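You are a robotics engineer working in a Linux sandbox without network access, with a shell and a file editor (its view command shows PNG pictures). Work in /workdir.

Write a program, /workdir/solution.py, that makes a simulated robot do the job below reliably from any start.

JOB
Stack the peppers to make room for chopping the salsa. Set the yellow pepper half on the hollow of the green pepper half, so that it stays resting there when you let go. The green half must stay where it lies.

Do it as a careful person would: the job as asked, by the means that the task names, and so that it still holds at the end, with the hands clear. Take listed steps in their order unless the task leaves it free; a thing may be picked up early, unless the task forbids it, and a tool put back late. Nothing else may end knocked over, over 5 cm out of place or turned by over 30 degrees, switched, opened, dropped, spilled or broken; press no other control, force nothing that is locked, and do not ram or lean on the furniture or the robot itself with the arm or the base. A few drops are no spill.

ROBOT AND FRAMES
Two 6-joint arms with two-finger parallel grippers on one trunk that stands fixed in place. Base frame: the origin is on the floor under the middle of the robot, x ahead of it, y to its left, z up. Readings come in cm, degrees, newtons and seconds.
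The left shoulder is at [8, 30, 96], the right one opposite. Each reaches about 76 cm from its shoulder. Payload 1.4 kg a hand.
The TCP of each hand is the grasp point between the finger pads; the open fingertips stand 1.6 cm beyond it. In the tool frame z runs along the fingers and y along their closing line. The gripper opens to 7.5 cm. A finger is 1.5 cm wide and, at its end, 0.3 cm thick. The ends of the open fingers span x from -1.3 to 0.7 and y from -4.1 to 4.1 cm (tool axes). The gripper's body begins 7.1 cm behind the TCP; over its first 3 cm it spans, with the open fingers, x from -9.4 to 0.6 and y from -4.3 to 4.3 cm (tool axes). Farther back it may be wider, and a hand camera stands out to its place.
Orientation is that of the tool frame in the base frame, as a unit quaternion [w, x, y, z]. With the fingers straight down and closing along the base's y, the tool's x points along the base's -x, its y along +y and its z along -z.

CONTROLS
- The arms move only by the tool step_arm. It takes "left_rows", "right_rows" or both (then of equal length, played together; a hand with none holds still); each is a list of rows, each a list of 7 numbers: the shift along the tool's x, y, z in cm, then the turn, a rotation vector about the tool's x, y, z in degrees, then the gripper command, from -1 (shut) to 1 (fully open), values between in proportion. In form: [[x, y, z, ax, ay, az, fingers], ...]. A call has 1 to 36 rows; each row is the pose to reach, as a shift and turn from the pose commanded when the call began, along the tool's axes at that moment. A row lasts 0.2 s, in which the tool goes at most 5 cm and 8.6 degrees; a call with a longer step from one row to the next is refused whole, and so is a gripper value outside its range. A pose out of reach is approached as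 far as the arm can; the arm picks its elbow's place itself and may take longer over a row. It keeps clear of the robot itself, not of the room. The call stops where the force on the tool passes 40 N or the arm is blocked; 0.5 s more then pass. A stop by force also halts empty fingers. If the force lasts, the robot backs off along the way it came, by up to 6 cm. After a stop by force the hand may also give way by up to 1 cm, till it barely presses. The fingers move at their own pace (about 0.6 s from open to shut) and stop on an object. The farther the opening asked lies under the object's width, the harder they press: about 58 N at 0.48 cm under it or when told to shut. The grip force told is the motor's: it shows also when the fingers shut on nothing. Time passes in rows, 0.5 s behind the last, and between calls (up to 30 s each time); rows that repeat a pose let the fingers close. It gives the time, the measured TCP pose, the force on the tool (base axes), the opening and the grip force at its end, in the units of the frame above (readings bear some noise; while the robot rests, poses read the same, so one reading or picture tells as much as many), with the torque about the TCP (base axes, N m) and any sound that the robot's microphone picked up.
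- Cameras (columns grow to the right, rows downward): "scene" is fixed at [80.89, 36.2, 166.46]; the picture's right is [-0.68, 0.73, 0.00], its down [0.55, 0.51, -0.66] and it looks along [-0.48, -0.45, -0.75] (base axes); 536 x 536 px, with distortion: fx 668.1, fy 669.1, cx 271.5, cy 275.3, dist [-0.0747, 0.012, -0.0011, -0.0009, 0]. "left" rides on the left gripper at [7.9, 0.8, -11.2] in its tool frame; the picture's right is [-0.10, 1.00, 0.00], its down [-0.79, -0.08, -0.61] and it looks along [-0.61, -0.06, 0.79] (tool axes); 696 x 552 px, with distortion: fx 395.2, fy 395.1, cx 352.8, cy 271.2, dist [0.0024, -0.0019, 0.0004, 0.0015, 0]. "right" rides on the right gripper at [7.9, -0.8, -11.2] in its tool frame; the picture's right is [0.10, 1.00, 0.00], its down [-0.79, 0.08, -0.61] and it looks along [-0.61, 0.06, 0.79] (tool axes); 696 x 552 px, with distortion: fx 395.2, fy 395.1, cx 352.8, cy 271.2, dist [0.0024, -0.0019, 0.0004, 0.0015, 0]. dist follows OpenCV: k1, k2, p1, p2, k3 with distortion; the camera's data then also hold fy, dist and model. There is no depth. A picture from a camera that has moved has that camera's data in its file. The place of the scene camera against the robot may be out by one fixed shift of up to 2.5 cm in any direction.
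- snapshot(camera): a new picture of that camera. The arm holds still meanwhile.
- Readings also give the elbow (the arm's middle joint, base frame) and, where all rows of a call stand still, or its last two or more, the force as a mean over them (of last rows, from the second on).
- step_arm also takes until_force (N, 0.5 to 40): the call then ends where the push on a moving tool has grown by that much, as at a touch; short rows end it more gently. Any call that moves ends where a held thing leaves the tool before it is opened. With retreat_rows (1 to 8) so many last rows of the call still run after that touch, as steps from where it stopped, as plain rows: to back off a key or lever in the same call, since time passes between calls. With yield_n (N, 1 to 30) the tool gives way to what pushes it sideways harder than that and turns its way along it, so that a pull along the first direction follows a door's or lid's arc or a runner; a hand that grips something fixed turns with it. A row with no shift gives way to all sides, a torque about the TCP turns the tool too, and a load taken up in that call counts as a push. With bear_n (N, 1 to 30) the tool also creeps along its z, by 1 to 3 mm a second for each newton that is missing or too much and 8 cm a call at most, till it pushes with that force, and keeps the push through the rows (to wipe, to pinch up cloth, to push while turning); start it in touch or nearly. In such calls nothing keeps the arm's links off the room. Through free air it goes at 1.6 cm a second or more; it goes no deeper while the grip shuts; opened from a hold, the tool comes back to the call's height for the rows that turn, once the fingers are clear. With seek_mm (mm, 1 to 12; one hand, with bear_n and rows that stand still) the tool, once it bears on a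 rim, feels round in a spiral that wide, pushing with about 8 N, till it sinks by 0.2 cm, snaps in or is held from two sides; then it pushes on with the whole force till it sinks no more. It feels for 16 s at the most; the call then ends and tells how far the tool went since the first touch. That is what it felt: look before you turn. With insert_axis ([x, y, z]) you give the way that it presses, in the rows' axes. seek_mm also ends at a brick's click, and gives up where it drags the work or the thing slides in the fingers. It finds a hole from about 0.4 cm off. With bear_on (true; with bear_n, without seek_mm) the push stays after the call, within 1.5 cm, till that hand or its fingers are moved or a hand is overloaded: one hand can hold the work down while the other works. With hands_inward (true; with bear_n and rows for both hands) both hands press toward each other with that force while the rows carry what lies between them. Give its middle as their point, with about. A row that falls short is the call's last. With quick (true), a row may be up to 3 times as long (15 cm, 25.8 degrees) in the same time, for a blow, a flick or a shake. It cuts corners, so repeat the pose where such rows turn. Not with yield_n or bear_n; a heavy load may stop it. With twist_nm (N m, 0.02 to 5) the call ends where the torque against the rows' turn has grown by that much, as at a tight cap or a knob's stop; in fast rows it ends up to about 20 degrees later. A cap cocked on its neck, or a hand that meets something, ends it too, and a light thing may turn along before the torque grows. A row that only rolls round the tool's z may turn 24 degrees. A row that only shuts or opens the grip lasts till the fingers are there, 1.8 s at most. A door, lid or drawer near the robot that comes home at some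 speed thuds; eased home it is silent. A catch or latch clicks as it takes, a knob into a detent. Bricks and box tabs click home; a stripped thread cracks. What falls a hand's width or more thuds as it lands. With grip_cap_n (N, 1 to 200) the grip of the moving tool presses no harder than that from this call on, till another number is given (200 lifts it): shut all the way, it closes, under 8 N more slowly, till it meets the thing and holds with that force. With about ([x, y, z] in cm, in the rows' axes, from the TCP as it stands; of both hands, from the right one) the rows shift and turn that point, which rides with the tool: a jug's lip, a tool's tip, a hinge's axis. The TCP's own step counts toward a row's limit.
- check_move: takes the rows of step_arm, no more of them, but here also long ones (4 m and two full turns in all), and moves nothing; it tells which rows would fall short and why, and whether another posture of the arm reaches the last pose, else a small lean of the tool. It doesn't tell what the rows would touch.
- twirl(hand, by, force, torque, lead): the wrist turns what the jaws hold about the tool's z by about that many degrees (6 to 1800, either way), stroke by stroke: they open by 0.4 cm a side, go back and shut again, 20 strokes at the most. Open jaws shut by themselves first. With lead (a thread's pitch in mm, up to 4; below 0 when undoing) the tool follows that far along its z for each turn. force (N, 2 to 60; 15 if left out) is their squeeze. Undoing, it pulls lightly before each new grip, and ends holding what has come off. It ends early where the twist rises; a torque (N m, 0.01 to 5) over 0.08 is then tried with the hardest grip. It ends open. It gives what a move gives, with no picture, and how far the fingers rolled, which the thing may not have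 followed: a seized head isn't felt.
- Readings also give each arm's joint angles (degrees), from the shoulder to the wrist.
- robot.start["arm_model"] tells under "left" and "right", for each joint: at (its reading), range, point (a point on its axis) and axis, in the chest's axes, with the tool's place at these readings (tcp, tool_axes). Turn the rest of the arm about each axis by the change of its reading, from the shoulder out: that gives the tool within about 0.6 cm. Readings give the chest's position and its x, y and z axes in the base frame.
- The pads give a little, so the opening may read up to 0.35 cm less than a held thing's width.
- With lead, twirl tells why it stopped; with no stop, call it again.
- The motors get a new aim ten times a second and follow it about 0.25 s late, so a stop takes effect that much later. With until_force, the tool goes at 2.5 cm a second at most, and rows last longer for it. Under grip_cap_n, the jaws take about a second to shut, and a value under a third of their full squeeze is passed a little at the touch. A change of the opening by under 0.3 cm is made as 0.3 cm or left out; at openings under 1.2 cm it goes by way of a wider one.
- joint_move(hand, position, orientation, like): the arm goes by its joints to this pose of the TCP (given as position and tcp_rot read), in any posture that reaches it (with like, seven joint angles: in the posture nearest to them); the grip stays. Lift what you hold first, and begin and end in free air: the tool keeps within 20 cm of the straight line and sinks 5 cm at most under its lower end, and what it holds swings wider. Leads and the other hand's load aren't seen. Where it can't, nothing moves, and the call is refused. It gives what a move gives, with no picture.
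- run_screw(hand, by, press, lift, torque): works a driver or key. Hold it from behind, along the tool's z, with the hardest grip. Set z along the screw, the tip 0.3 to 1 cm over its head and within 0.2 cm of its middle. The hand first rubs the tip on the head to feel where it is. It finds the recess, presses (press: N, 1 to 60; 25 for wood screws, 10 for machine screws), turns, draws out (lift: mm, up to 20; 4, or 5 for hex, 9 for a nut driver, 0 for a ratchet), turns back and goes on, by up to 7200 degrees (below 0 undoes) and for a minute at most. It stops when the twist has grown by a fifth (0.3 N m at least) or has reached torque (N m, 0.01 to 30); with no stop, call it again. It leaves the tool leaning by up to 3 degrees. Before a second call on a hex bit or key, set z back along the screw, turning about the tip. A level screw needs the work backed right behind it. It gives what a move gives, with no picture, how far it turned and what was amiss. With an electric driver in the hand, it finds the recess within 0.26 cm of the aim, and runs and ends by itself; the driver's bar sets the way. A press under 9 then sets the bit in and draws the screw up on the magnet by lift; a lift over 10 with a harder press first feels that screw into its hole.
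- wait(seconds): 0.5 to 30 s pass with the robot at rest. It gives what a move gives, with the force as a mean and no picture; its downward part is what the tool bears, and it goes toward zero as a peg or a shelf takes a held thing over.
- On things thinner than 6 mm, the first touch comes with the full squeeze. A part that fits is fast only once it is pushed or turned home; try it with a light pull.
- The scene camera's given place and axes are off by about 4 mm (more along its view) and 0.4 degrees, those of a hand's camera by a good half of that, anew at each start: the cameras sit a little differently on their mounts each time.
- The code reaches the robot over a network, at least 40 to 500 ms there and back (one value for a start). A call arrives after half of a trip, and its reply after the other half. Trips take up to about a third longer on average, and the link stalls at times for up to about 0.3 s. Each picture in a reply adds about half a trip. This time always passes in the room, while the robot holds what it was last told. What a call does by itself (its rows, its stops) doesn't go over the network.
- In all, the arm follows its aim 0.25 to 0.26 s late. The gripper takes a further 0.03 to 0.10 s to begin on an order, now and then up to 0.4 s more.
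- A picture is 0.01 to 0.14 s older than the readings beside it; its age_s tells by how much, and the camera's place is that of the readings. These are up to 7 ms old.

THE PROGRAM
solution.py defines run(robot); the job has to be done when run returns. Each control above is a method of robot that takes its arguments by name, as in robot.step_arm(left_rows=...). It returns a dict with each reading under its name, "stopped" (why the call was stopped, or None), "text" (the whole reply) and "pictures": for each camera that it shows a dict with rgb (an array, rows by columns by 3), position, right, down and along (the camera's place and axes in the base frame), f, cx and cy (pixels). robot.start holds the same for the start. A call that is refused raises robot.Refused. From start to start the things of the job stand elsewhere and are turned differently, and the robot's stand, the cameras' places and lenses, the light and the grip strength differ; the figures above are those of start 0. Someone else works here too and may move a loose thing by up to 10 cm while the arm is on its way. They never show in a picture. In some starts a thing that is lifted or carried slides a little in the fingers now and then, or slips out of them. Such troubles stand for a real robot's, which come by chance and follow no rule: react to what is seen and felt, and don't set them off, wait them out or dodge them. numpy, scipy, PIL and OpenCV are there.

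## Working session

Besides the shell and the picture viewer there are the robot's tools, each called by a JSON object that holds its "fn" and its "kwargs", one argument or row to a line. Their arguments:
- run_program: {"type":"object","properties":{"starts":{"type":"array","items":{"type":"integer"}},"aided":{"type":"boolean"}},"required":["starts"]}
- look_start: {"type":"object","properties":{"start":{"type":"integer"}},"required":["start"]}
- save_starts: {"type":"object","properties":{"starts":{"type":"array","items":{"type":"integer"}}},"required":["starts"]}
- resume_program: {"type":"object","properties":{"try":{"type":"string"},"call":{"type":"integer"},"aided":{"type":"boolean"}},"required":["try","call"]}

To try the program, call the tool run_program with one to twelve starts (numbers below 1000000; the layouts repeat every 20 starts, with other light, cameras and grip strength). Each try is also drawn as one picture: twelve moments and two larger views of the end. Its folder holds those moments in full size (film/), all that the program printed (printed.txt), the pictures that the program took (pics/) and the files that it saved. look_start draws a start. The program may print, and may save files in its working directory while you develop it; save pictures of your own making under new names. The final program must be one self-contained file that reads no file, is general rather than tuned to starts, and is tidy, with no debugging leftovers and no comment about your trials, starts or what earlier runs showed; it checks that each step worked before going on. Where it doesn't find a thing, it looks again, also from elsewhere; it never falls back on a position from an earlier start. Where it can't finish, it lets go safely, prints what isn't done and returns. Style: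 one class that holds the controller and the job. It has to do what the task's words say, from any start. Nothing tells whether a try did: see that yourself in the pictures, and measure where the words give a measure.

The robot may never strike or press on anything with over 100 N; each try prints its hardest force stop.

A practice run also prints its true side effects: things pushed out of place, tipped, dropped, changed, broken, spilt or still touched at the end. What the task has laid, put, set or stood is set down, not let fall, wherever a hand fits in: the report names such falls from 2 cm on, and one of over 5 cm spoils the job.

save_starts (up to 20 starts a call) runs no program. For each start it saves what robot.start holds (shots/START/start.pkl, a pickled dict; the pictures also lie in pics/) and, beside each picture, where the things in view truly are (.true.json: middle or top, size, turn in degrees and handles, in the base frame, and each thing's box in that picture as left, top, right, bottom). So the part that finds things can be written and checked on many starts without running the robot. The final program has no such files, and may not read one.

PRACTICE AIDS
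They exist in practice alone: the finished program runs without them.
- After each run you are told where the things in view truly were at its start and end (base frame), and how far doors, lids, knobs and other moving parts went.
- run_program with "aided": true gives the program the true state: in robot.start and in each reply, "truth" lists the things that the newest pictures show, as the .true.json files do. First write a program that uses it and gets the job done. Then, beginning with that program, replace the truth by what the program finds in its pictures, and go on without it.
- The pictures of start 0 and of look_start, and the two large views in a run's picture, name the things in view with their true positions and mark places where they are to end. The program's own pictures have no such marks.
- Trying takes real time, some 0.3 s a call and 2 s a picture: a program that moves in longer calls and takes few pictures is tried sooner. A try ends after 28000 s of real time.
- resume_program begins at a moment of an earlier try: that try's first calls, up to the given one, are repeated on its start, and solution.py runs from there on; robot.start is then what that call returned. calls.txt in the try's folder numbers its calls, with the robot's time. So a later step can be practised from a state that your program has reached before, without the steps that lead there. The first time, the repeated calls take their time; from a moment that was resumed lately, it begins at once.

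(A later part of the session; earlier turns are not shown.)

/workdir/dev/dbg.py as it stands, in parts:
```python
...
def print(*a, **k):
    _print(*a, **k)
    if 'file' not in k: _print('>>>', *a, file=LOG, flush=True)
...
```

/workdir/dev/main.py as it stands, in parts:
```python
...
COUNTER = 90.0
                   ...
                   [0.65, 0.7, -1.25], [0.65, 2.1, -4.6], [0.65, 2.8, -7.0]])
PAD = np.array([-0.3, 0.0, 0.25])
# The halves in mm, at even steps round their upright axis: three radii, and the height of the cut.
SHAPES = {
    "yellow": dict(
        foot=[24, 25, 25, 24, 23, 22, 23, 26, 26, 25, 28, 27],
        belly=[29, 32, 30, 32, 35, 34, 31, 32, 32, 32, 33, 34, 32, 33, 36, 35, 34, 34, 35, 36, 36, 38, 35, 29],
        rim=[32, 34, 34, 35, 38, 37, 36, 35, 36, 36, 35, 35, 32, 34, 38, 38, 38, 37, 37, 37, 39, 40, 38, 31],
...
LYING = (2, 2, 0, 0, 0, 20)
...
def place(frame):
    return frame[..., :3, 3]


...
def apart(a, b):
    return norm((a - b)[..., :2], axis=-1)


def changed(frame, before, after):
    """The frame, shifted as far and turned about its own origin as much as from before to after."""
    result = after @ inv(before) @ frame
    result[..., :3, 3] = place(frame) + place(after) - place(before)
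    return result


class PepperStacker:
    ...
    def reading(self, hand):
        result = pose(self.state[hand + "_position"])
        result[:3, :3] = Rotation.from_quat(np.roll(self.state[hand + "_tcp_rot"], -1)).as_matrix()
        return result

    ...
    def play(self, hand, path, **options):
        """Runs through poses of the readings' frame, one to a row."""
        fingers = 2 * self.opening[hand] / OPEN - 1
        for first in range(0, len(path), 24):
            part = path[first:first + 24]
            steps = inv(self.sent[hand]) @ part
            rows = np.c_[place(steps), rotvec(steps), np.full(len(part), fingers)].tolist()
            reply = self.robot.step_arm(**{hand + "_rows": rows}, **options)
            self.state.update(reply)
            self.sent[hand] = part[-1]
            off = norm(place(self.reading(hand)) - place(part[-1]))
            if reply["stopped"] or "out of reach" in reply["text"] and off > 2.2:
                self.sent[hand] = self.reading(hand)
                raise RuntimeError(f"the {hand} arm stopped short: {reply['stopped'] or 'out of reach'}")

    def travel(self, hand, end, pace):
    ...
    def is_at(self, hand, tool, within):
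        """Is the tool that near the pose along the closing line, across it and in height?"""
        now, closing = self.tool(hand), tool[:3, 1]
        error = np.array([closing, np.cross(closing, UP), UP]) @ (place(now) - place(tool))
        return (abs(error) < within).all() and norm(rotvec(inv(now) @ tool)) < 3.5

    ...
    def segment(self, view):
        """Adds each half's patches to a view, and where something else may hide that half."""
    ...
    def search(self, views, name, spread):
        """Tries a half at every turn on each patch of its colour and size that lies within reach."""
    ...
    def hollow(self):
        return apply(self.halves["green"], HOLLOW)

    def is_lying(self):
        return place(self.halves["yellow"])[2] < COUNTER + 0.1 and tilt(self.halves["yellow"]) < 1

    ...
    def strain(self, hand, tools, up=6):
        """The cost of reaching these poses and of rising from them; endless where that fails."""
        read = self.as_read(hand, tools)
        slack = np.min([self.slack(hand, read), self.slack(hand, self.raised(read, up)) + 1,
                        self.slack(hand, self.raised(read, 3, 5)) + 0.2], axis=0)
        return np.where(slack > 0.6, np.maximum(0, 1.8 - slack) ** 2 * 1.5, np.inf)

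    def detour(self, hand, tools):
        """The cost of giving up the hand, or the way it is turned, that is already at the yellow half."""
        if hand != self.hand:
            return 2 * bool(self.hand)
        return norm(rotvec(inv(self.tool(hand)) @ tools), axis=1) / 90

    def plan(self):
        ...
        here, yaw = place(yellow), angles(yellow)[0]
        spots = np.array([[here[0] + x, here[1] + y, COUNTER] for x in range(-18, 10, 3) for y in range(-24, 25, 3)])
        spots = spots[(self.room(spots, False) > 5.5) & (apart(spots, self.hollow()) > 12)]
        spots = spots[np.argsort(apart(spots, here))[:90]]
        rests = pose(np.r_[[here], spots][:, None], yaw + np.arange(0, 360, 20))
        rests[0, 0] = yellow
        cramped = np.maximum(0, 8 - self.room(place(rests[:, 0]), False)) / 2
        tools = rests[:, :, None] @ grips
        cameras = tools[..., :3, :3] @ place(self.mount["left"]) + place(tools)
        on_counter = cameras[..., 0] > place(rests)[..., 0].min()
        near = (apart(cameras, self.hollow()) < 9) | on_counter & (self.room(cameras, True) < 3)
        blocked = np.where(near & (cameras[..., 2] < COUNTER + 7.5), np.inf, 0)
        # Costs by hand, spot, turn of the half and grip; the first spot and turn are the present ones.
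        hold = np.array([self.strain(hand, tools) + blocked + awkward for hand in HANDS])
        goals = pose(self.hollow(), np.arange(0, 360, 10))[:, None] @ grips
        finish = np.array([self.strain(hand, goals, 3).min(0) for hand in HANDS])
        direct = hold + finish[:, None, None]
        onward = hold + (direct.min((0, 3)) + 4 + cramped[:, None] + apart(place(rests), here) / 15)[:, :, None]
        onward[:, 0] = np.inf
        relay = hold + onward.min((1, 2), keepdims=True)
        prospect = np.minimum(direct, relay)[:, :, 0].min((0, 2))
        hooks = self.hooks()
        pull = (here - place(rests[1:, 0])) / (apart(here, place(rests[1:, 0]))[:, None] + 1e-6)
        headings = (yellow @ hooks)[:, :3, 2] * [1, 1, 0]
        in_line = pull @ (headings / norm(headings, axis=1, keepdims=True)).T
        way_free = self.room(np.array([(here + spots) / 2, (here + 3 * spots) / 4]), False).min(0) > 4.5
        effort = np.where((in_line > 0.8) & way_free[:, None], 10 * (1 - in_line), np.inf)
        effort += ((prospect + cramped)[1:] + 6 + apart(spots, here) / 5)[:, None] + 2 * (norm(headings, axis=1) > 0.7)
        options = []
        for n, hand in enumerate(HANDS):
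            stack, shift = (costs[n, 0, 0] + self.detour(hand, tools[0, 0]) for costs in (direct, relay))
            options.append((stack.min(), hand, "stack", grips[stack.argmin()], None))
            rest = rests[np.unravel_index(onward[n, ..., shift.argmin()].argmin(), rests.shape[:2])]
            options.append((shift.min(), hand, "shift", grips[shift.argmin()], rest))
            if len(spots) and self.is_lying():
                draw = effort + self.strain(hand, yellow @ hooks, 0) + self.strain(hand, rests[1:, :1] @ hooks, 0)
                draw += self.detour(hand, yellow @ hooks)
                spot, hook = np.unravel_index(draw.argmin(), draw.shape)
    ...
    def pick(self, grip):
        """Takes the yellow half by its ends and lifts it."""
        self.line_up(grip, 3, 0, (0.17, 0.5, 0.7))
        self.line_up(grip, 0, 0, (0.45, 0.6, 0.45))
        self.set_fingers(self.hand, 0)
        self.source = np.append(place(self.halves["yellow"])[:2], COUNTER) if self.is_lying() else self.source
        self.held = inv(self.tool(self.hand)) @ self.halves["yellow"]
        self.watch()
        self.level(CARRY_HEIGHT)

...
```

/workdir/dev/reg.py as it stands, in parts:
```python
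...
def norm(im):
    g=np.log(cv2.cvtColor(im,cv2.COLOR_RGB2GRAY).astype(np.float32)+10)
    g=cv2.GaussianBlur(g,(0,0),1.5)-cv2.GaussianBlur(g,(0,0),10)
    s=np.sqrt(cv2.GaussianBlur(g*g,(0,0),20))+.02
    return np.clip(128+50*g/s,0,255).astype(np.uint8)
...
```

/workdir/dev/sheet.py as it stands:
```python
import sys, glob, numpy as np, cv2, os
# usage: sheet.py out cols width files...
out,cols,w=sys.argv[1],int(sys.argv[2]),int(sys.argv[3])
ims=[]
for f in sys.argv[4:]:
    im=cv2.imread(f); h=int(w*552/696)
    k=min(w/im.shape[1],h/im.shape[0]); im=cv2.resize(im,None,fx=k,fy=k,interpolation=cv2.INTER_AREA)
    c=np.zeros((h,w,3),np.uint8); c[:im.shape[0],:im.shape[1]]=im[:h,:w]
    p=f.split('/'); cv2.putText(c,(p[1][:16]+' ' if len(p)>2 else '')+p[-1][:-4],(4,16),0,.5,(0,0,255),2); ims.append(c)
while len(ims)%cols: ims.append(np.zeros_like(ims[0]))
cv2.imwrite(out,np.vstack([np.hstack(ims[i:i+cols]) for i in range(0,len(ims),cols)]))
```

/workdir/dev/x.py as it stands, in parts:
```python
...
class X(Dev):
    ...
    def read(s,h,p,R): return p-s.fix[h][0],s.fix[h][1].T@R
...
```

```bash
cd /workdir; cat dev/dbg.py; cat dev/mk.sh; head -40 runs/021_start52/log.txt
```

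```text
import pickle, time as _time
np.set_printoptions(precision=2, suppress=True, linewidth=200)
LOG = open('log.txt', 'w')
_print = print
def print(*a, **k):
    _print(*a, **k)
    if 'file' not in k: _print('>>>', *a, file=LOG, flush=True)
class Spy:
    def __init__(s, robot): s.r = robot; s.start = robot.start; s.Refused = robot.Refused; s.truth = {}; s.log = []; s.n = 0
    def __getattr__(s, name):
        def call(**k):
            rep = getattr(s.r, name)(**k); s.n += 1; s.log.append((name, k, rep))
            if 'pictures' in rep and rep['pictures']: s.truth = {t['name'].split()[0]: t for t in rep.get('truth', []) if 'pepper half' in t['name']}
            return rep
        return call
class Dbg(PepperStacker):
    pic = 0
    def P(s, *a): print(f"[{s.robot.n}|{s.state['time_s']}]", *a, file=LOG, flush=True)
    def play(s, hand, path, **o):
        try: super().play(hand, path, **o)
        finally:
            r = s.reading(hand)
            if VERBOSE: s.P('  mv', hand[0], len(path), 'tool', place(s.tool(hand)), 'lag', place(r) - place(s.sent[hand]), 'gap', s.state[hand + '_finger_gap'], s.state[hand + '_gripper_force'], 'F', s.state[hand + '_ft_force'], [v for k, v in s.state.items() if 'sound' in k or 'heard' in k] or '')
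    def look(s, c):
        v = super().look(c); v['cam'] = c
        if c in HANDS:
            a, b = s.sighted[c]
            if VERBOSE or v.get('landmarks', 0) < 80: s.P('  look', c, v.get('landmarks'), 'fix', place(b) - place(a), rotvec(b @ inv(a)), 'mount', place(s.mount[c]))
        return v
    def show(s, tag, views, name, ok):
        f = s.halves.get(name); t = s.robot.truth.get(name)
        if f is None: s.P(tag, name, 'none'); return
        s.P(tag, name, ok, [v['cam'][0] for v in views], 'mid', apply(f, (1.5 if name == 'yellow' else 1.8) * UP), 'yaw', round(angles(f)[0]), 'tilt', round(tilt(f)), 'iou', np.array([s.match([v], name, f) for v in views]), *(['| TRUE', t['centre'], t.get('yaw'), t.get('tilt')] if t else []))
        for v in views:
            im = v.setdefault('draw', v['rgb'].copy())
            cv2.drawContours(im, cv2.findContours(np.uint8(v['hidden']), 0, 1)[0], -1, (255, 0, 0))
            uv = s.project(v, apply(f, s.skins[name])); cv2.drawContours(im, cv2.findContours(np.uint8(s.silhouette(v, name, f)), 0, 1)[0], -1, (255, 0, 255))
            cv2.polylines(im, [np.int32(uv[-1])], True, (0, 255, 255))
            cv2.imwrite(f"v{v.setdefault('n', s.robot.n):03d}.jpg", im[..., ::-1])
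    def track(s, views, name, *a):
        ok = super().track(views, name, *a)
        if name in s.halves: s.show('track', views, name, ok)
        return ok
    def search(s, views, name, spread):
        ok = super().search(views, name, spread); s.show('search', views, name, ok); return ok
    def plan(s):
        m = super().plan(); T = s.halves['yellow'] @ m[2]
        s.P('PLAN', m[0], m[1], 'ypr', angles(T @ FINGERS_DOWN), 'slack', round(float(s.slack(m[0], s.as_read(m[0], T))), 1), '' if m[3] is None else (place(m[3]), round(angles(m[3])[0])))
        return m
def run(robot):
    spy = Spy(robot)
    try: Dbg(spy).run()
    except Exception as e: print('CRASH', repr(e), __import__('traceback').format_exc()[-500:] if not isinstance(e, RuntimeError) else '')
    finally: pickle.dump((robot.start, spy.log), open('log.pkl', 'wb'))
#!/bin/sh
# dev/mk.sh 1|0 : build the instrumented solution; dev/mk.sh final : the plain one
cd /workdir
if [ "$1" = final ]; then cp dev/main.py solution.py; else (cat dev/main.py; echo "VERBOSE=$1"; cat dev/dbg.py) > solution.py; fi
[1|2.0]   mv l 6 tool [30.61 29.97 96.25] lag [-0.09 -0.06 -0.32] gap 7.49 0.1 F [-0.2, 1.4, -1.6] 
[2|6.1]   mv l 16 tool [ 19.97  53.74 101.91] lag [-0.04 -0.27 -0.09] gap 7.49 0.0 F [-0.6, -1.3, -1.7] 
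[3|8.2]   mv r 6 tool [ 30.72 -30.07  96.18] lag [-0.15 -0.01 -0.39] gap 7.49 0.1 F [-0.9, 0.1, -2.9] 
[4|12.3]   mv r 16 tool [ 19.96 -53.72 101.89] lag [-0.05  0.27 -0.11] gap 7.49 0.1 F [-2.5, 4.5, -4.1] 
[5|12.3] search green True ['s'] mid [47.39 -4.94 91.8 ] yaw 70 tilt 0 iou [0.95] | TRUE [46.4, -3.3, 91.8] 71.0 0
[5|12.3] search yellow True ['s'] mid [58.14 -1.09 91.5 ] yaw 102 tilt 0 iou [0.93] | TRUE [57.4, 0.7, 91.5] 103.0 0
[5|12.3] PLAN left draw ypr [-113.38   -0.     40.  ] slack 3.9 (array([49.14,  7.91, 90.  ]), 102)
[7|25.6]   mv l 43 tool [52.46  2.61 99.48] lag [ 0.38  1.12 -0.1 ] gap 7.49 0.1 F [-3.7, 4.0, -1.0] 
[8|25.6]   look left 493 fix [ 0.94 -0.99 -0.24] [ 2.09  0.72 -0.36] mount [  7.62   0.93 -10.63]
[8|25.6] search yellow True ['l'] mid [58.17 -0.86 91.5 ] yaw 101 tilt 0 iou [0.97] | TRUE [57.4, 0.7, 91.5] 103.0 0
[8|25.6] PLAN left draw ypr [-113.92    0.     40.  ] slack 4.9 (array([49.17,  8.14, 90.  ]), 101)
[9|30.1]   mv l 4 tool [53.53  1.43 99.36] lag [0.51 0.93 0.02] gap 3.04 0.1 F [-1.1, 0.9, 0.3] 
[10|32.2]   mv l 6 tool [53.3   1.03 94.92] lag [ 0.62  0.65 -0.25] gap 3.04 0.2 F [5.0, -4.5, 1.5] 
[11|32.2]   look left 334 fix [ 0.82 -1.12 -0.4 ] [ 2.28  0.62 -0.6 ] mount [  7.62   0.93 -10.63]
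[11|32.2] track yellow True ['l'] mid [58.2  -0.87 91.5 ] yaw 103 tilt 0 iou [0.97] | TRUE [57.4, 0.7, 91.5] 103.0 0
[12|34.6]   mv l 2 tool [53.69  0.8  94.13] lag [ 0.2   0.71 -0.09] gap 3.04 0.1 F [-4.1, 2.4, 0.8] 
[13|36.0]   mv l 3 tool [55.23  0.31 92.87] lag [0.38 0.66 0.03] gap 3.04 0.1 F [-8.8, 6.3, -1.4] 
[14|36.0]   look left 251 fix [ 0.85 -1.27 -0.29] [ 2.12  0.51 -0.62] mount [  7.62   0.93 -10.63]
[14|36.0] track yellow True ['l'] mid [58.23 -0.86 91.5 ] yaw 103 tilt 0 iou [0.97] | TRUE [57.4, 0.7, 91.5] 103.0 0
[15|39.0]   mv l 4 tool [55.31  0.16 93.02] lag [0.43 0.66 0.07] gap 1.42 0.0 F [-4.6, 3.1, -0.4] 
[16|43.5]   mv l 18 tool [46.8   9.8  92.49] lag [ 0.73  0.33 -0.4 ] gap 1.45 0.4 F [3.6, -3.5, 0.7] 
[17|45.3]   mv l 4 tool [46.79  9.91 92.58] lag [ 0.72  0.44 -0.31] gap 3.04 0.1 F [2.7, -2.6, 0.0] 
[18|48.0]   mv l 8 tool [43.03 11.8  98.02] lag [ 0.54  0.64 -0.88] gap 3.04 0.1 F [1.0, 0.9, -2.7] 
[19|48.0]   look left 425 fix [ 0.78 -0.89 -0.23] [ 2.    0.61 -0.38] mount [  7.62   0.93 -10.63]
[21|59.4]   mv l 43 tool [ 20.7   53.05 101.78] lag [-0.09 -0.07  0.01] gap 7.49 0.1 F [-0.4, -2.1, -2.6] 
[22|59.4] track green True ['l', 's'] mid [46.98 -4.04 91.8 ] yaw 79 tilt 0 iou [0.98 0.96] | TRUE [46.1, -2.3, 91.8] 82.0 0
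[22|59.4] track yellow True ['l', 's'] mid [49.65  7.99 91.53] yaw 89 tilt 2 iou [0.97 0.94] | TRUE [49.0, 9.5, 91.5] 82.0 0
[22|59.4] PLAN left stack ypr [ -3.01 -30.    -0.  ] slack 4.7 
[23|67.0]   mv l 24 tool [47.05  8.95 99.98] lag [0.32 0.84 0.19] gap 7.49 0.1 F [-4.8, 3.1, -2.2] 
[24|67.0]   look left 970 fix [ 0.54 -0.99 -0.1 ] [ 2.21  1.16 -0.35] mount [  7.62   0.93 -10.63]
[24|67.0] search yellow True ['l'] mid [49.59  7.99 91.5 ] yaw 79 tilt 0 iou [0.96] | TRUE [49.0, 9.5, 91.5] 82.0 0
[24|67.0] PLAN left stack ypr [-10.8 -30.    0. ] slack 5.0 
[25|71.5]   mv l 8 tool [49.21  7.82 95.77] lag [0.33 0.6  0.49] gap 7.49 0.1 F [-2.4, 0.9, 0.6] 
[26|72.6]   mv l 1 tool [49.31  7.87 95.51] lag [0.43 0.4  0.53] gap 7.49 0.2 F [1.8, -1.5, 1.3] 
[27|73.7]   mv l 1 tool [49.18  8.09 95.06] lag [0.4  0.43 0.12] gap 7.49 0.1 F [2.2, -1.9, 0.2] 
[28|73.7]   look left 636 fix [ 0.45 -1.18 -0.23] [ 2.25  1.2  -0.64] mount [  7.62   0.93 -10.63]
[28|73.7] track yellow True ['l'] mid [49.6   7.98 91.5 ] yaw 81 tilt 0 iou [0.96] | TRUE [49.0, 9.5, 91.5] 82.0 0
[29|76.7]   mv l 4 tool [49.09  7.97 92.63] lag [0.27 0.36 0.29] gap 7.49 0.0 F [-1.9, 0.4, 0.7] 
[30|76.7]   look left 416 fix [ 0.43 -1.18 -0.24] [ 2.24  1.17 -0.7 ] mount [  7.62   0.93 -10.63]
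[30|76.7] track yellow True ['l'] mid [49.61  7.95 91.5 ] yaw 83 tilt 0 iou [0.97] | TRUE [49.0, 9.5, 91.5] 82.0 0
```

```bash
cd /workdir; ls runs/021_start52 runs/021_start52/film; python3 dev/sheet.py /tmp/a.png 3 520 runs/021_start52/v005.jpg runs/021_start52/v008.jpg runs/021_start52/v011.jpg runs/021_start52/v014.jpg runs/021_start52/v019.jpg runs/021_start52/v022.jpg
```

```text
runs/021_start52:
calls.txt
film
film.png
log.pkl
log.txt
pics
printed.txt
solution.py
v005.jpg
v008.jpg
v011.jpg
v014.jpg
v022.jpg
v024.jpg
v028.jpg
v030.jpg
v032.jpg
v036.jpg
v039.jpg
v041.jpg
v043.jpg
v051.jpg

runs/021_start52/film:
00_0s.png
01_12s.png
02_13s.png
03_30s.png
04_43s.png
05_55s.png
06_67s.png
07_73s.png
08_86s.png
09_101s.png
10_111s.png
11_113s.png[ WARN:0@0.031] global loadsave.cpp:275 findDecoder imread_('runs/021_start52/v019.jpg'): can't open/read file: check file path/integrity
Traceback (most recent call last):
  File "/workdir/dev/sheet.py", line 7, in <module>
    k=min(w/im.shape[1],h/im.shape[0]); im=cv2.resize(im,None,fx=k,fy=k,interpolation=cv2.INTER_AREA)
            ^^^^^^^^
AttributeError: 'NoneType' object has no attribute 'shape'
```

View /tmp/a.png

```text
The path /tmp/a.png does not exist. Please provide a valid path.
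```

```bash
cd /workdir; python3 dev/sheet.py /tmp/a.png 3 520 runs/021_start52/v005.jpg runs/021_start52/v008.jpg runs/021_start52/v011.jpg runs/021_start52/v014.jpg runs/021_start52/film/04_43s.png runs/021_start52/v022.jpg
```

```text
(no output)
```

View /tmp/a.png

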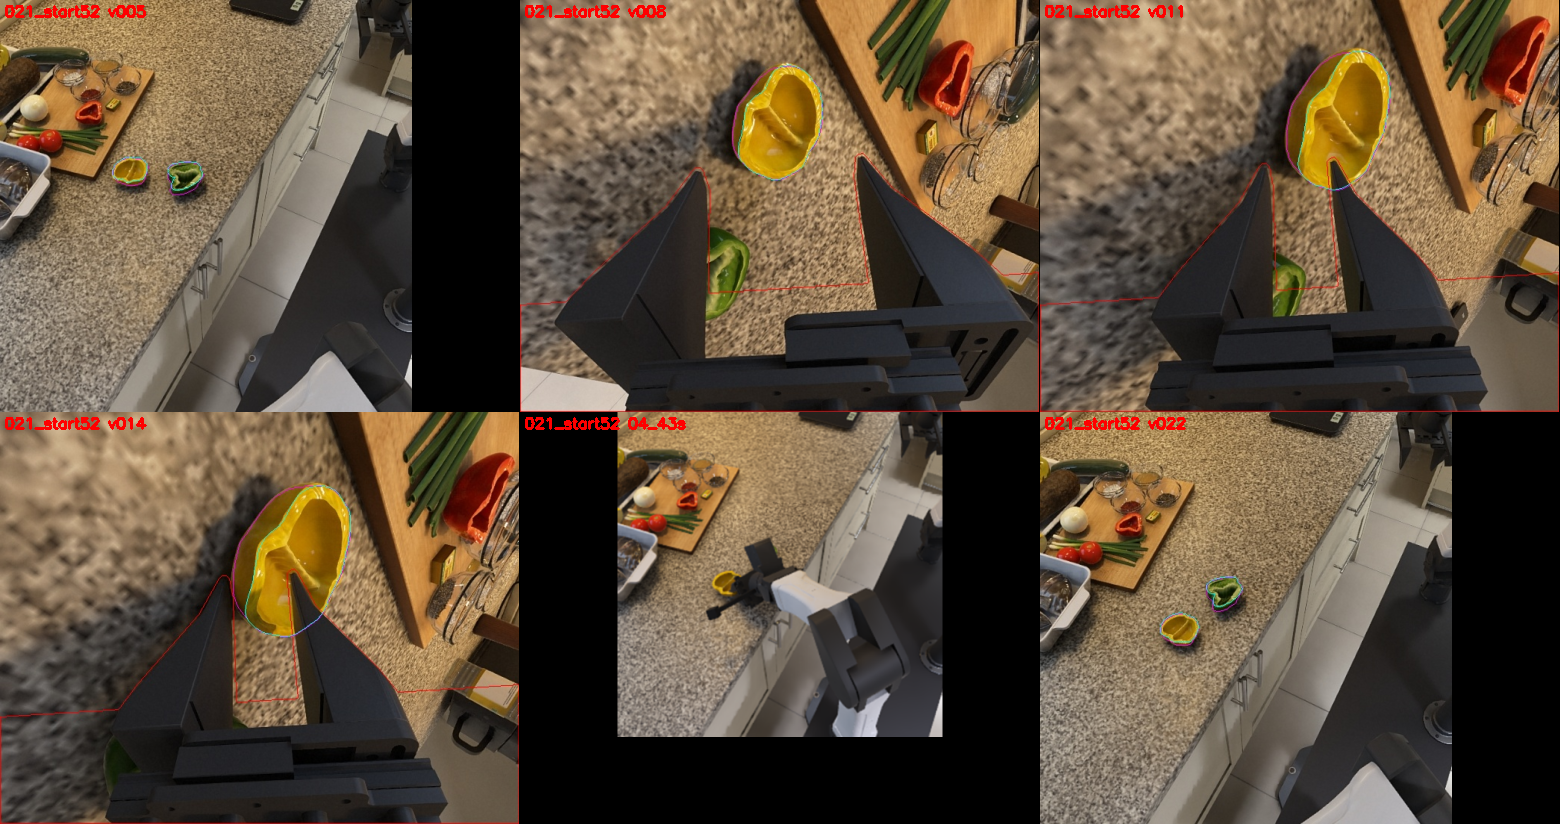

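```bash
cd /workdir; cp dev/main.py dev/main_v021.py; python3 - <<'E'
s=open('dev/main.py').read()
def rep(a,b):
    global s
    assert s.count(a)==1,(s.count(a),a)
    s=s.replace(a,b)
rep('''PAD = np.array([-0.3, 0.0, 0.25])
''','''PAD = np.array([-0.3, 0.0, 0.25])
# Balls that cover what stands out from the hand: middle in the tool frame, and radius.
CAMERA = np.array([[7.7, 0, -10.8, 3]])
FLANKS = np.array([[x, side * y, z, 0.6] for side in (-1, 1)
                   for x, y, z in ((-3.3, 2.4, -2.2), (-5.2, 3.4, -4.6), (-9.4, 4.3, -7.1), (0.6, 3.6, -4.6))])
''')
rep('''    def detour(self, hand, tools):''','''    def crowding(self, tools, balls, near_edge):
        """The cost of parts of the hand coming low over the green half or over anything else on the counter."""
        points = balls[:, :3] @ tools[..., :3, :3].swapaxes(-1, -2) + place(tools)[..., None, :]
        room = np.where(points[..., 0] > near_edge, self.room(points, True), np.inf)
        room = np.minimum(room, apart(points, self.hollow()) - 6)
        depth = (balls[:, 3] - np.maximum(room, points[..., 2] - COUNTER - 4.5)).max(-1)
        return np.where(depth < 1, 12 * np.maximum(depth, 0), np.inf)

    def detour(self, hand, tools):''')
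rep('''        cameras = tools[..., :3, :3] @ place(self.mount["left"]) + place(tools)
        on_counter = cameras[..., 0] > place(rests)[..., 0].min()
        near = (apart(cameras, self.hollow()) < 9) | on_counter & (self.room(cameras, True) < 3)
        blocked = np.where(near & (cameras[..., 2] < COUNTER + 7.5), np.inf, 0)
''','''        near_edge = place(rests)[..., 0].min()
        awkward = awkward + self.crowding(tools, CAMERA, near_edge)
''')
rep("self.strain(hand, tools) + blocked + awkward","self.strain(hand, tools) + awkward")
rep('''        options = []
''','''        way = rests[1:, :1] + np.linspace(0, 1, 6)[:, None, None, None, None] * (yellow - rests[1:, :1])
        effort += self.crowding(way @ hooks, np.r_[CAMERA, FLANKS], near_edge).max(0)
        options = []
''')
rep('''                self.sent[hand] = self.reading(hand)

    # ---- pictures''','''                if not self.is_at(hand, changed(home, *self.sighted[hand]), 0.8):
                    self.sent[hand] = self.reading(hand)

    # ---- pictures''')
rep('''        self.source = np.append(place(self.halves["yellow"])[:2], COUNTER) if self.is_lying() else self.source
''','''        if self.is_lying() or self.source is None:
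            self.source = place(self.halves["yellow"])
''')
open('dev/main.py','w').write(s)
E
cat dev/t_room.py
```

```text
import pickle,glob
exec(open('dev/main.py').read())
np.set_printoptions(precision=1,suppress=True)
class R: start=pickle.load(open('shots/0/start.pkl','rb'))
ims=[]
for f in sorted(glob.glob('dev/set/*.pkl'))[:20]:
    J=PepperStacker(R()); v=pickle.load(open(f,'rb'))[0]; v['shade']=np.log(v['rgb'].mean(2,dtype=np.float32)+10); J.map=J.segment(v)
    ok=[J.search([J.map],n,LYING) for n in ('green','yellow')]
    J.find_bare_counter(); G=np.stack(np.broadcast_arrays(np.arange(20,90,.25)[:,None],np.arange(-45,45,.25),90),-1); r=J.room(G,False); px=J.project(J.map,G).astype(np.float32)
    im=cv2.remap(J.map['rgb'],px[...,0],px[...,1],1); im[r==0]=im[r==0]*.5+[0,0,100]; im[r>5.5]=im[r>5.5]*.7+[0,70,0]; im=im[::-1,::-1,::-1].copy(); cv2.putText(im,f[12:-4],(2,14),0,.5,(0,255,255),1); ims.append(im)
    m=J.plan(); T=J.halves['yellow']@m[2]
    print(f[12:-4],m[0],m[1],angles(T@FINGERS_DOWN),J.slack(m[0],T).round(1),'' if m[3] is None else (place(m[3]),angles(m[3])[0].round()))
while len(ims)%5: ims.append(ims[0]*0)
cv2.imwrite('dev/o.png',np.vstack([np.hstack(ims[i:i+5]) for i in range(0,len(ims),5)]))
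```

```bash
cd /workdir; python3 - <<'E'
s=open('dev/main.py').read()
s=s.replace('''if not self.is_at(hand, changed(home, *self.sighted[hand]), 0.8):''','''if norm(place(self.reading(hand)) - place(home)) > 0.8:''')
open('dev/main.py','w').write(s)
E
sed -e 's#dev/main.py#dev/main_v021.py#' dev/t_room.py > /tmp/t_old.py; (python3 /tmp/t_old.py > /tmp/old.txt &) ; time python3 dev/t_room.py > /tmp/new.txt; sleep 5; cat /tmp/new.txt; diff /tmp/old.txt /tmp/new.txt
```

```text
start1 left stack [-75.6 -40.   -0. ] 3.2 
start4 left stack [-18.6 -35.    0. ] 5.6 
start8 left stack [-82.3 -35.    0. ] 5.5 
start0 left shift [-85.4 -35.    0. ] 3.0 (array([40.9,  6.6, 90. ]), np.float64(-55.0))
start10 right stack [ 15.7 -40.    0. ] 1.5 
start12 right draw [-27.7   0.   40. ] 1.4 (array([ 51.8, -13. ,  90. ]), np.float64(101.0))
start14 left shift [-61.3 -30.    0. ] 2.9 (array([42.1,  1.8, 90. ]), np.float64(-71.0))
start16 left shift [-14.6 -25.   -0. ] 3.8 (array([47. ,  8.6, 90. ]), np.float64(115.0))
start17 left stack [-24.8 -40.   -0. ] 4.4 
start18 right draw [126.4   0.  -40. ] 1.4 (array([54.2, -0.6, 90. ]), np.float64(-53.0))
start19 left stack [-27.1 -45.    0. ] 6.2 
start2 left stack [-29.5 -40.    0. ] 3.6 
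start3 left draw [-95.8   0.   40. ] 1.9 (array([50.6,  4.3, 90. ]), np.float64(-57.0))
start6 left stack [ -1.6 -45.    0. ] 3.7 
start7 left stack [-109.4  -39.5   10.4] 1.9 
6c6
< start12 right draw [-38.8   0.   40. ] 2.7 (array([ 51.8, -13. ,  90. ]), np.float64(101.0))
---
> start12 right draw [-27.7   0.   40. ] 1.4 (array([ 51.8, -13. ,  90. ]), np.float64(101.0))Traceback (most recent call last):
  File "/tmp/t_old.py", line 11, in <module>
    m=J.plan(); T=J.halves['yellow']@m[2]
  File "<string>", line 598, in plan
  File "<string>", line 544, in hollow
KeyError: 'green'
Traceback (most recent call last):
  File "/workdir/dev/t_room.py", line 11, in <module>
    m=J.plan(); T=J.halves['yellow']@m[2]
  File "<string>", line 611, in plan
  File "<string>", line 549, in hollow
KeyError: 'green'

real	0m35.124s
user	0m32.895s
sys	0m1.378s
```

```bash
cd /workdir; ls dev/set | head -30; ls shots; cat dev/mkset.py; ls shots/0
```

```text
018_start1.pkl
018_start4.pkl
018_start8.pkl
019_start0.pkl
019_start10.pkl
019_start12.pkl
019_start14.pkl
019_start16.pkl
019_start17.pkl
019_start18.pkl
019_start19.pkl
019_start2.pkl
019_start3.pkl
019_start6.pkl
019_start7.pkl
020_start20.pkl
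020_start22.pkl
020_start23.pkl
020_start25.pkl
020_start29.pkl
020_start30.pkl
020_start31.pkl
020_start32.pkl
020_start33.pkl
020_start35.pkl
020_start37.pkl
020_start38.pkl
0
1
10
11
12
13
14
15
16
17
18
19
2
3
4
5
6
7
8
9
"""replays logs -> registered views with truth"""
import pickle,sys,os
exec(open('dev/main.py').read())
class R:
    def __init__(s,st): s.start=st
    def snapshot(s,camera): return s.rep
os.makedirs('dev/set',exist_ok=True)
for d in sys.argv[1:]:
    st,log=pickle.load(open(d+'/log.pkl','rb')); r=R(st); J=PepperStacker(r); out=[]
    for n,(name,k,rep) in enumerate(log,1):
        if name!='snapshot': J.state.update(rep); continue
        r.rep=rep; c=k['camera']; v=J.look(c)
        if c=='scene' and J.map is None: J.map=v
        t={t['name'].split()[0]:t for t in rep.get('truth',[]) if 'pepper half' in t['name']}
        out.append(dict(n=n,cam=c,truth=t,gap=J.state.get(c+'_finger_gap'),tool=J.tool(c) if c!='scene' else None,**{k:v[k] for k in('rgb','pose','lens','dist','hidden')}))
    pickle.dump(out,open('dev/set/'+os.path.basename(d)+'.pkl','wb'))
pics
start.pkl
```

```bash
cd /workdir; head -12 runs/020_start20/log.txt; cat runs/020_start20/printed.txt; python3 - <<'E'
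import pickle
exec(open('dev/main.py').read())
class R: start=pickle.load(open('shots/0/start.pkl','rb'))
V=pickle.load(open('dev/set/020_start20.pkl','rb')); v=V[0]; print(v['cam'],v['truth'].get('green'))
J=PepperStacker(R()); v['shade']=np.log(v['rgb'].mean(2,dtype=np.float32)+10); J.segment(v)
print([J.search([v],n,LYING) for n in ('green','yellow')])
im=v['rgb'].copy()
for n in ('green','yellow'): cv2.drawContours(im,cv2.findContours(np.uint8(v[n]['blobs']>0),0,1)[0],-1,(255,0,255))
cv2.imwrite('/tmp/a.png',cv2.resize(np.hstack([v['rgb'],im]),None,fx=1.5,fy=1.5)[...,::-1])
E
```

```text
[1|4.7]   mv l 20 tool [ 19.81  53.72 101.86] lag [-0.19 -0.28 -0.13] gap 7.5 0.0 F [-2.3, -4.2, -2.4] 
[2|8.8]   mv r 17 tool [ 19.93 -53.56 101.89] lag [-0.07  0.44 -0.1 ] gap 7.5 0.0 F [-1.0, 2.2, -2.2] 
[3|8.8] search green none
[3|8.8] search yellow True ['s'] mid [49.61 13.44 91.5 ] yaw 165 tilt 0 iou [0.87] | TRUE [50.3, 12.1, 91.5] -176.0 0
[4|15.0]   mv l 22 tool [ 45.84  15.06 103.15] lag [-0.03  0.2   0.15] gap 7.5 0.1 F [-7.4, 2.2, -4.8] 
[5|15.0]   look left 144 fix [-0.67  1.53 -0.33] [ 2.26  0.29 -1.43] mount [  7.93   0.84 -11.23]
[6|21.1]   mv l 22 tool [ 19.43  55.37 101.61] lag [ 0.1  -0.16 -0.05] gap 7.5 0.1 F [-0.9, -3.1, -1.9] 
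[6|21.1] search green none
[6|21.1] search green True ['l'] mid [ 51.51 -12.2   91.8 ] yaw -59 tilt 0 iou [0.93] | TRUE [52.2, -13.9, 91.8] -53.0 0
[6|21.1] PLAN right stack ypr [ 75.23 -45.    -0.  ] slack 0.7 
[8|31.3]   mv r 34 tool [48.7   9.33 99.46] lag [ 0.09 -0.32  0.56] gap 7.5 0.1 F [-0.7, -0.4, 0.7] 
[9|31.3]   look right 101 fix [-0.46  0.76 -1.23] [-1.98  3.78 -3.61] mount [  8.37  -0.59 -11.31]
The yellow half rests on the hollow of the green half.
scene {'name': 'green pepper half', 'centre': [52.2, -13.9, 91.8], 'size': [8.9, 7.0, 3.6], 'yaw': -53.0, 'tilt': 0, 'foot_top_z': [90.0, 93.6]}
[False, True]
```

View /tmp/a.png

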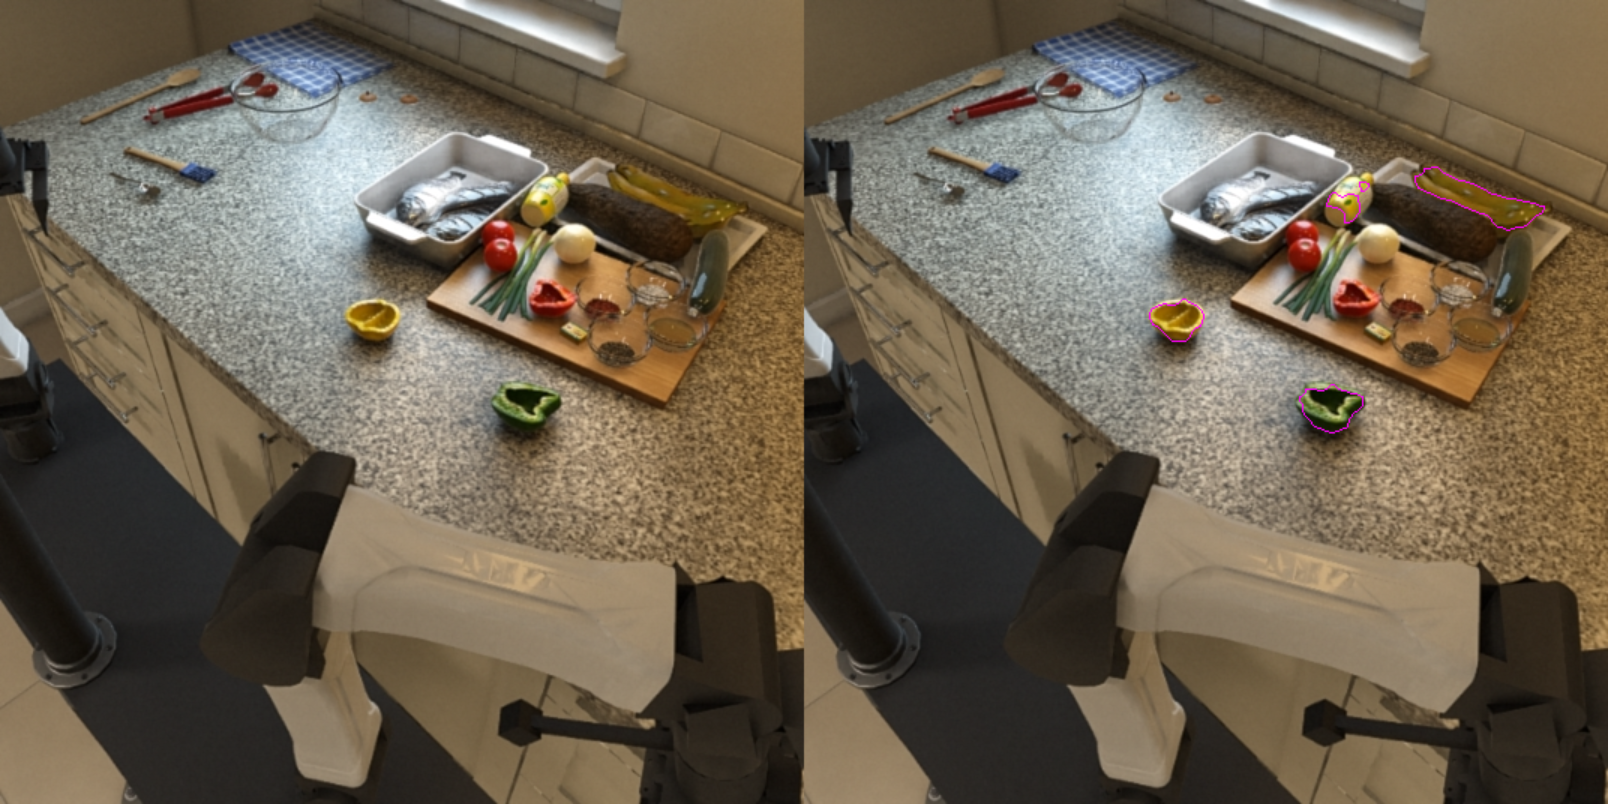

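```bash
cd /workdir; dev/mk.sh 1; python3 -c "import ast;ast.parse(open('solution.py').read())"
```

```text
(no output)
```

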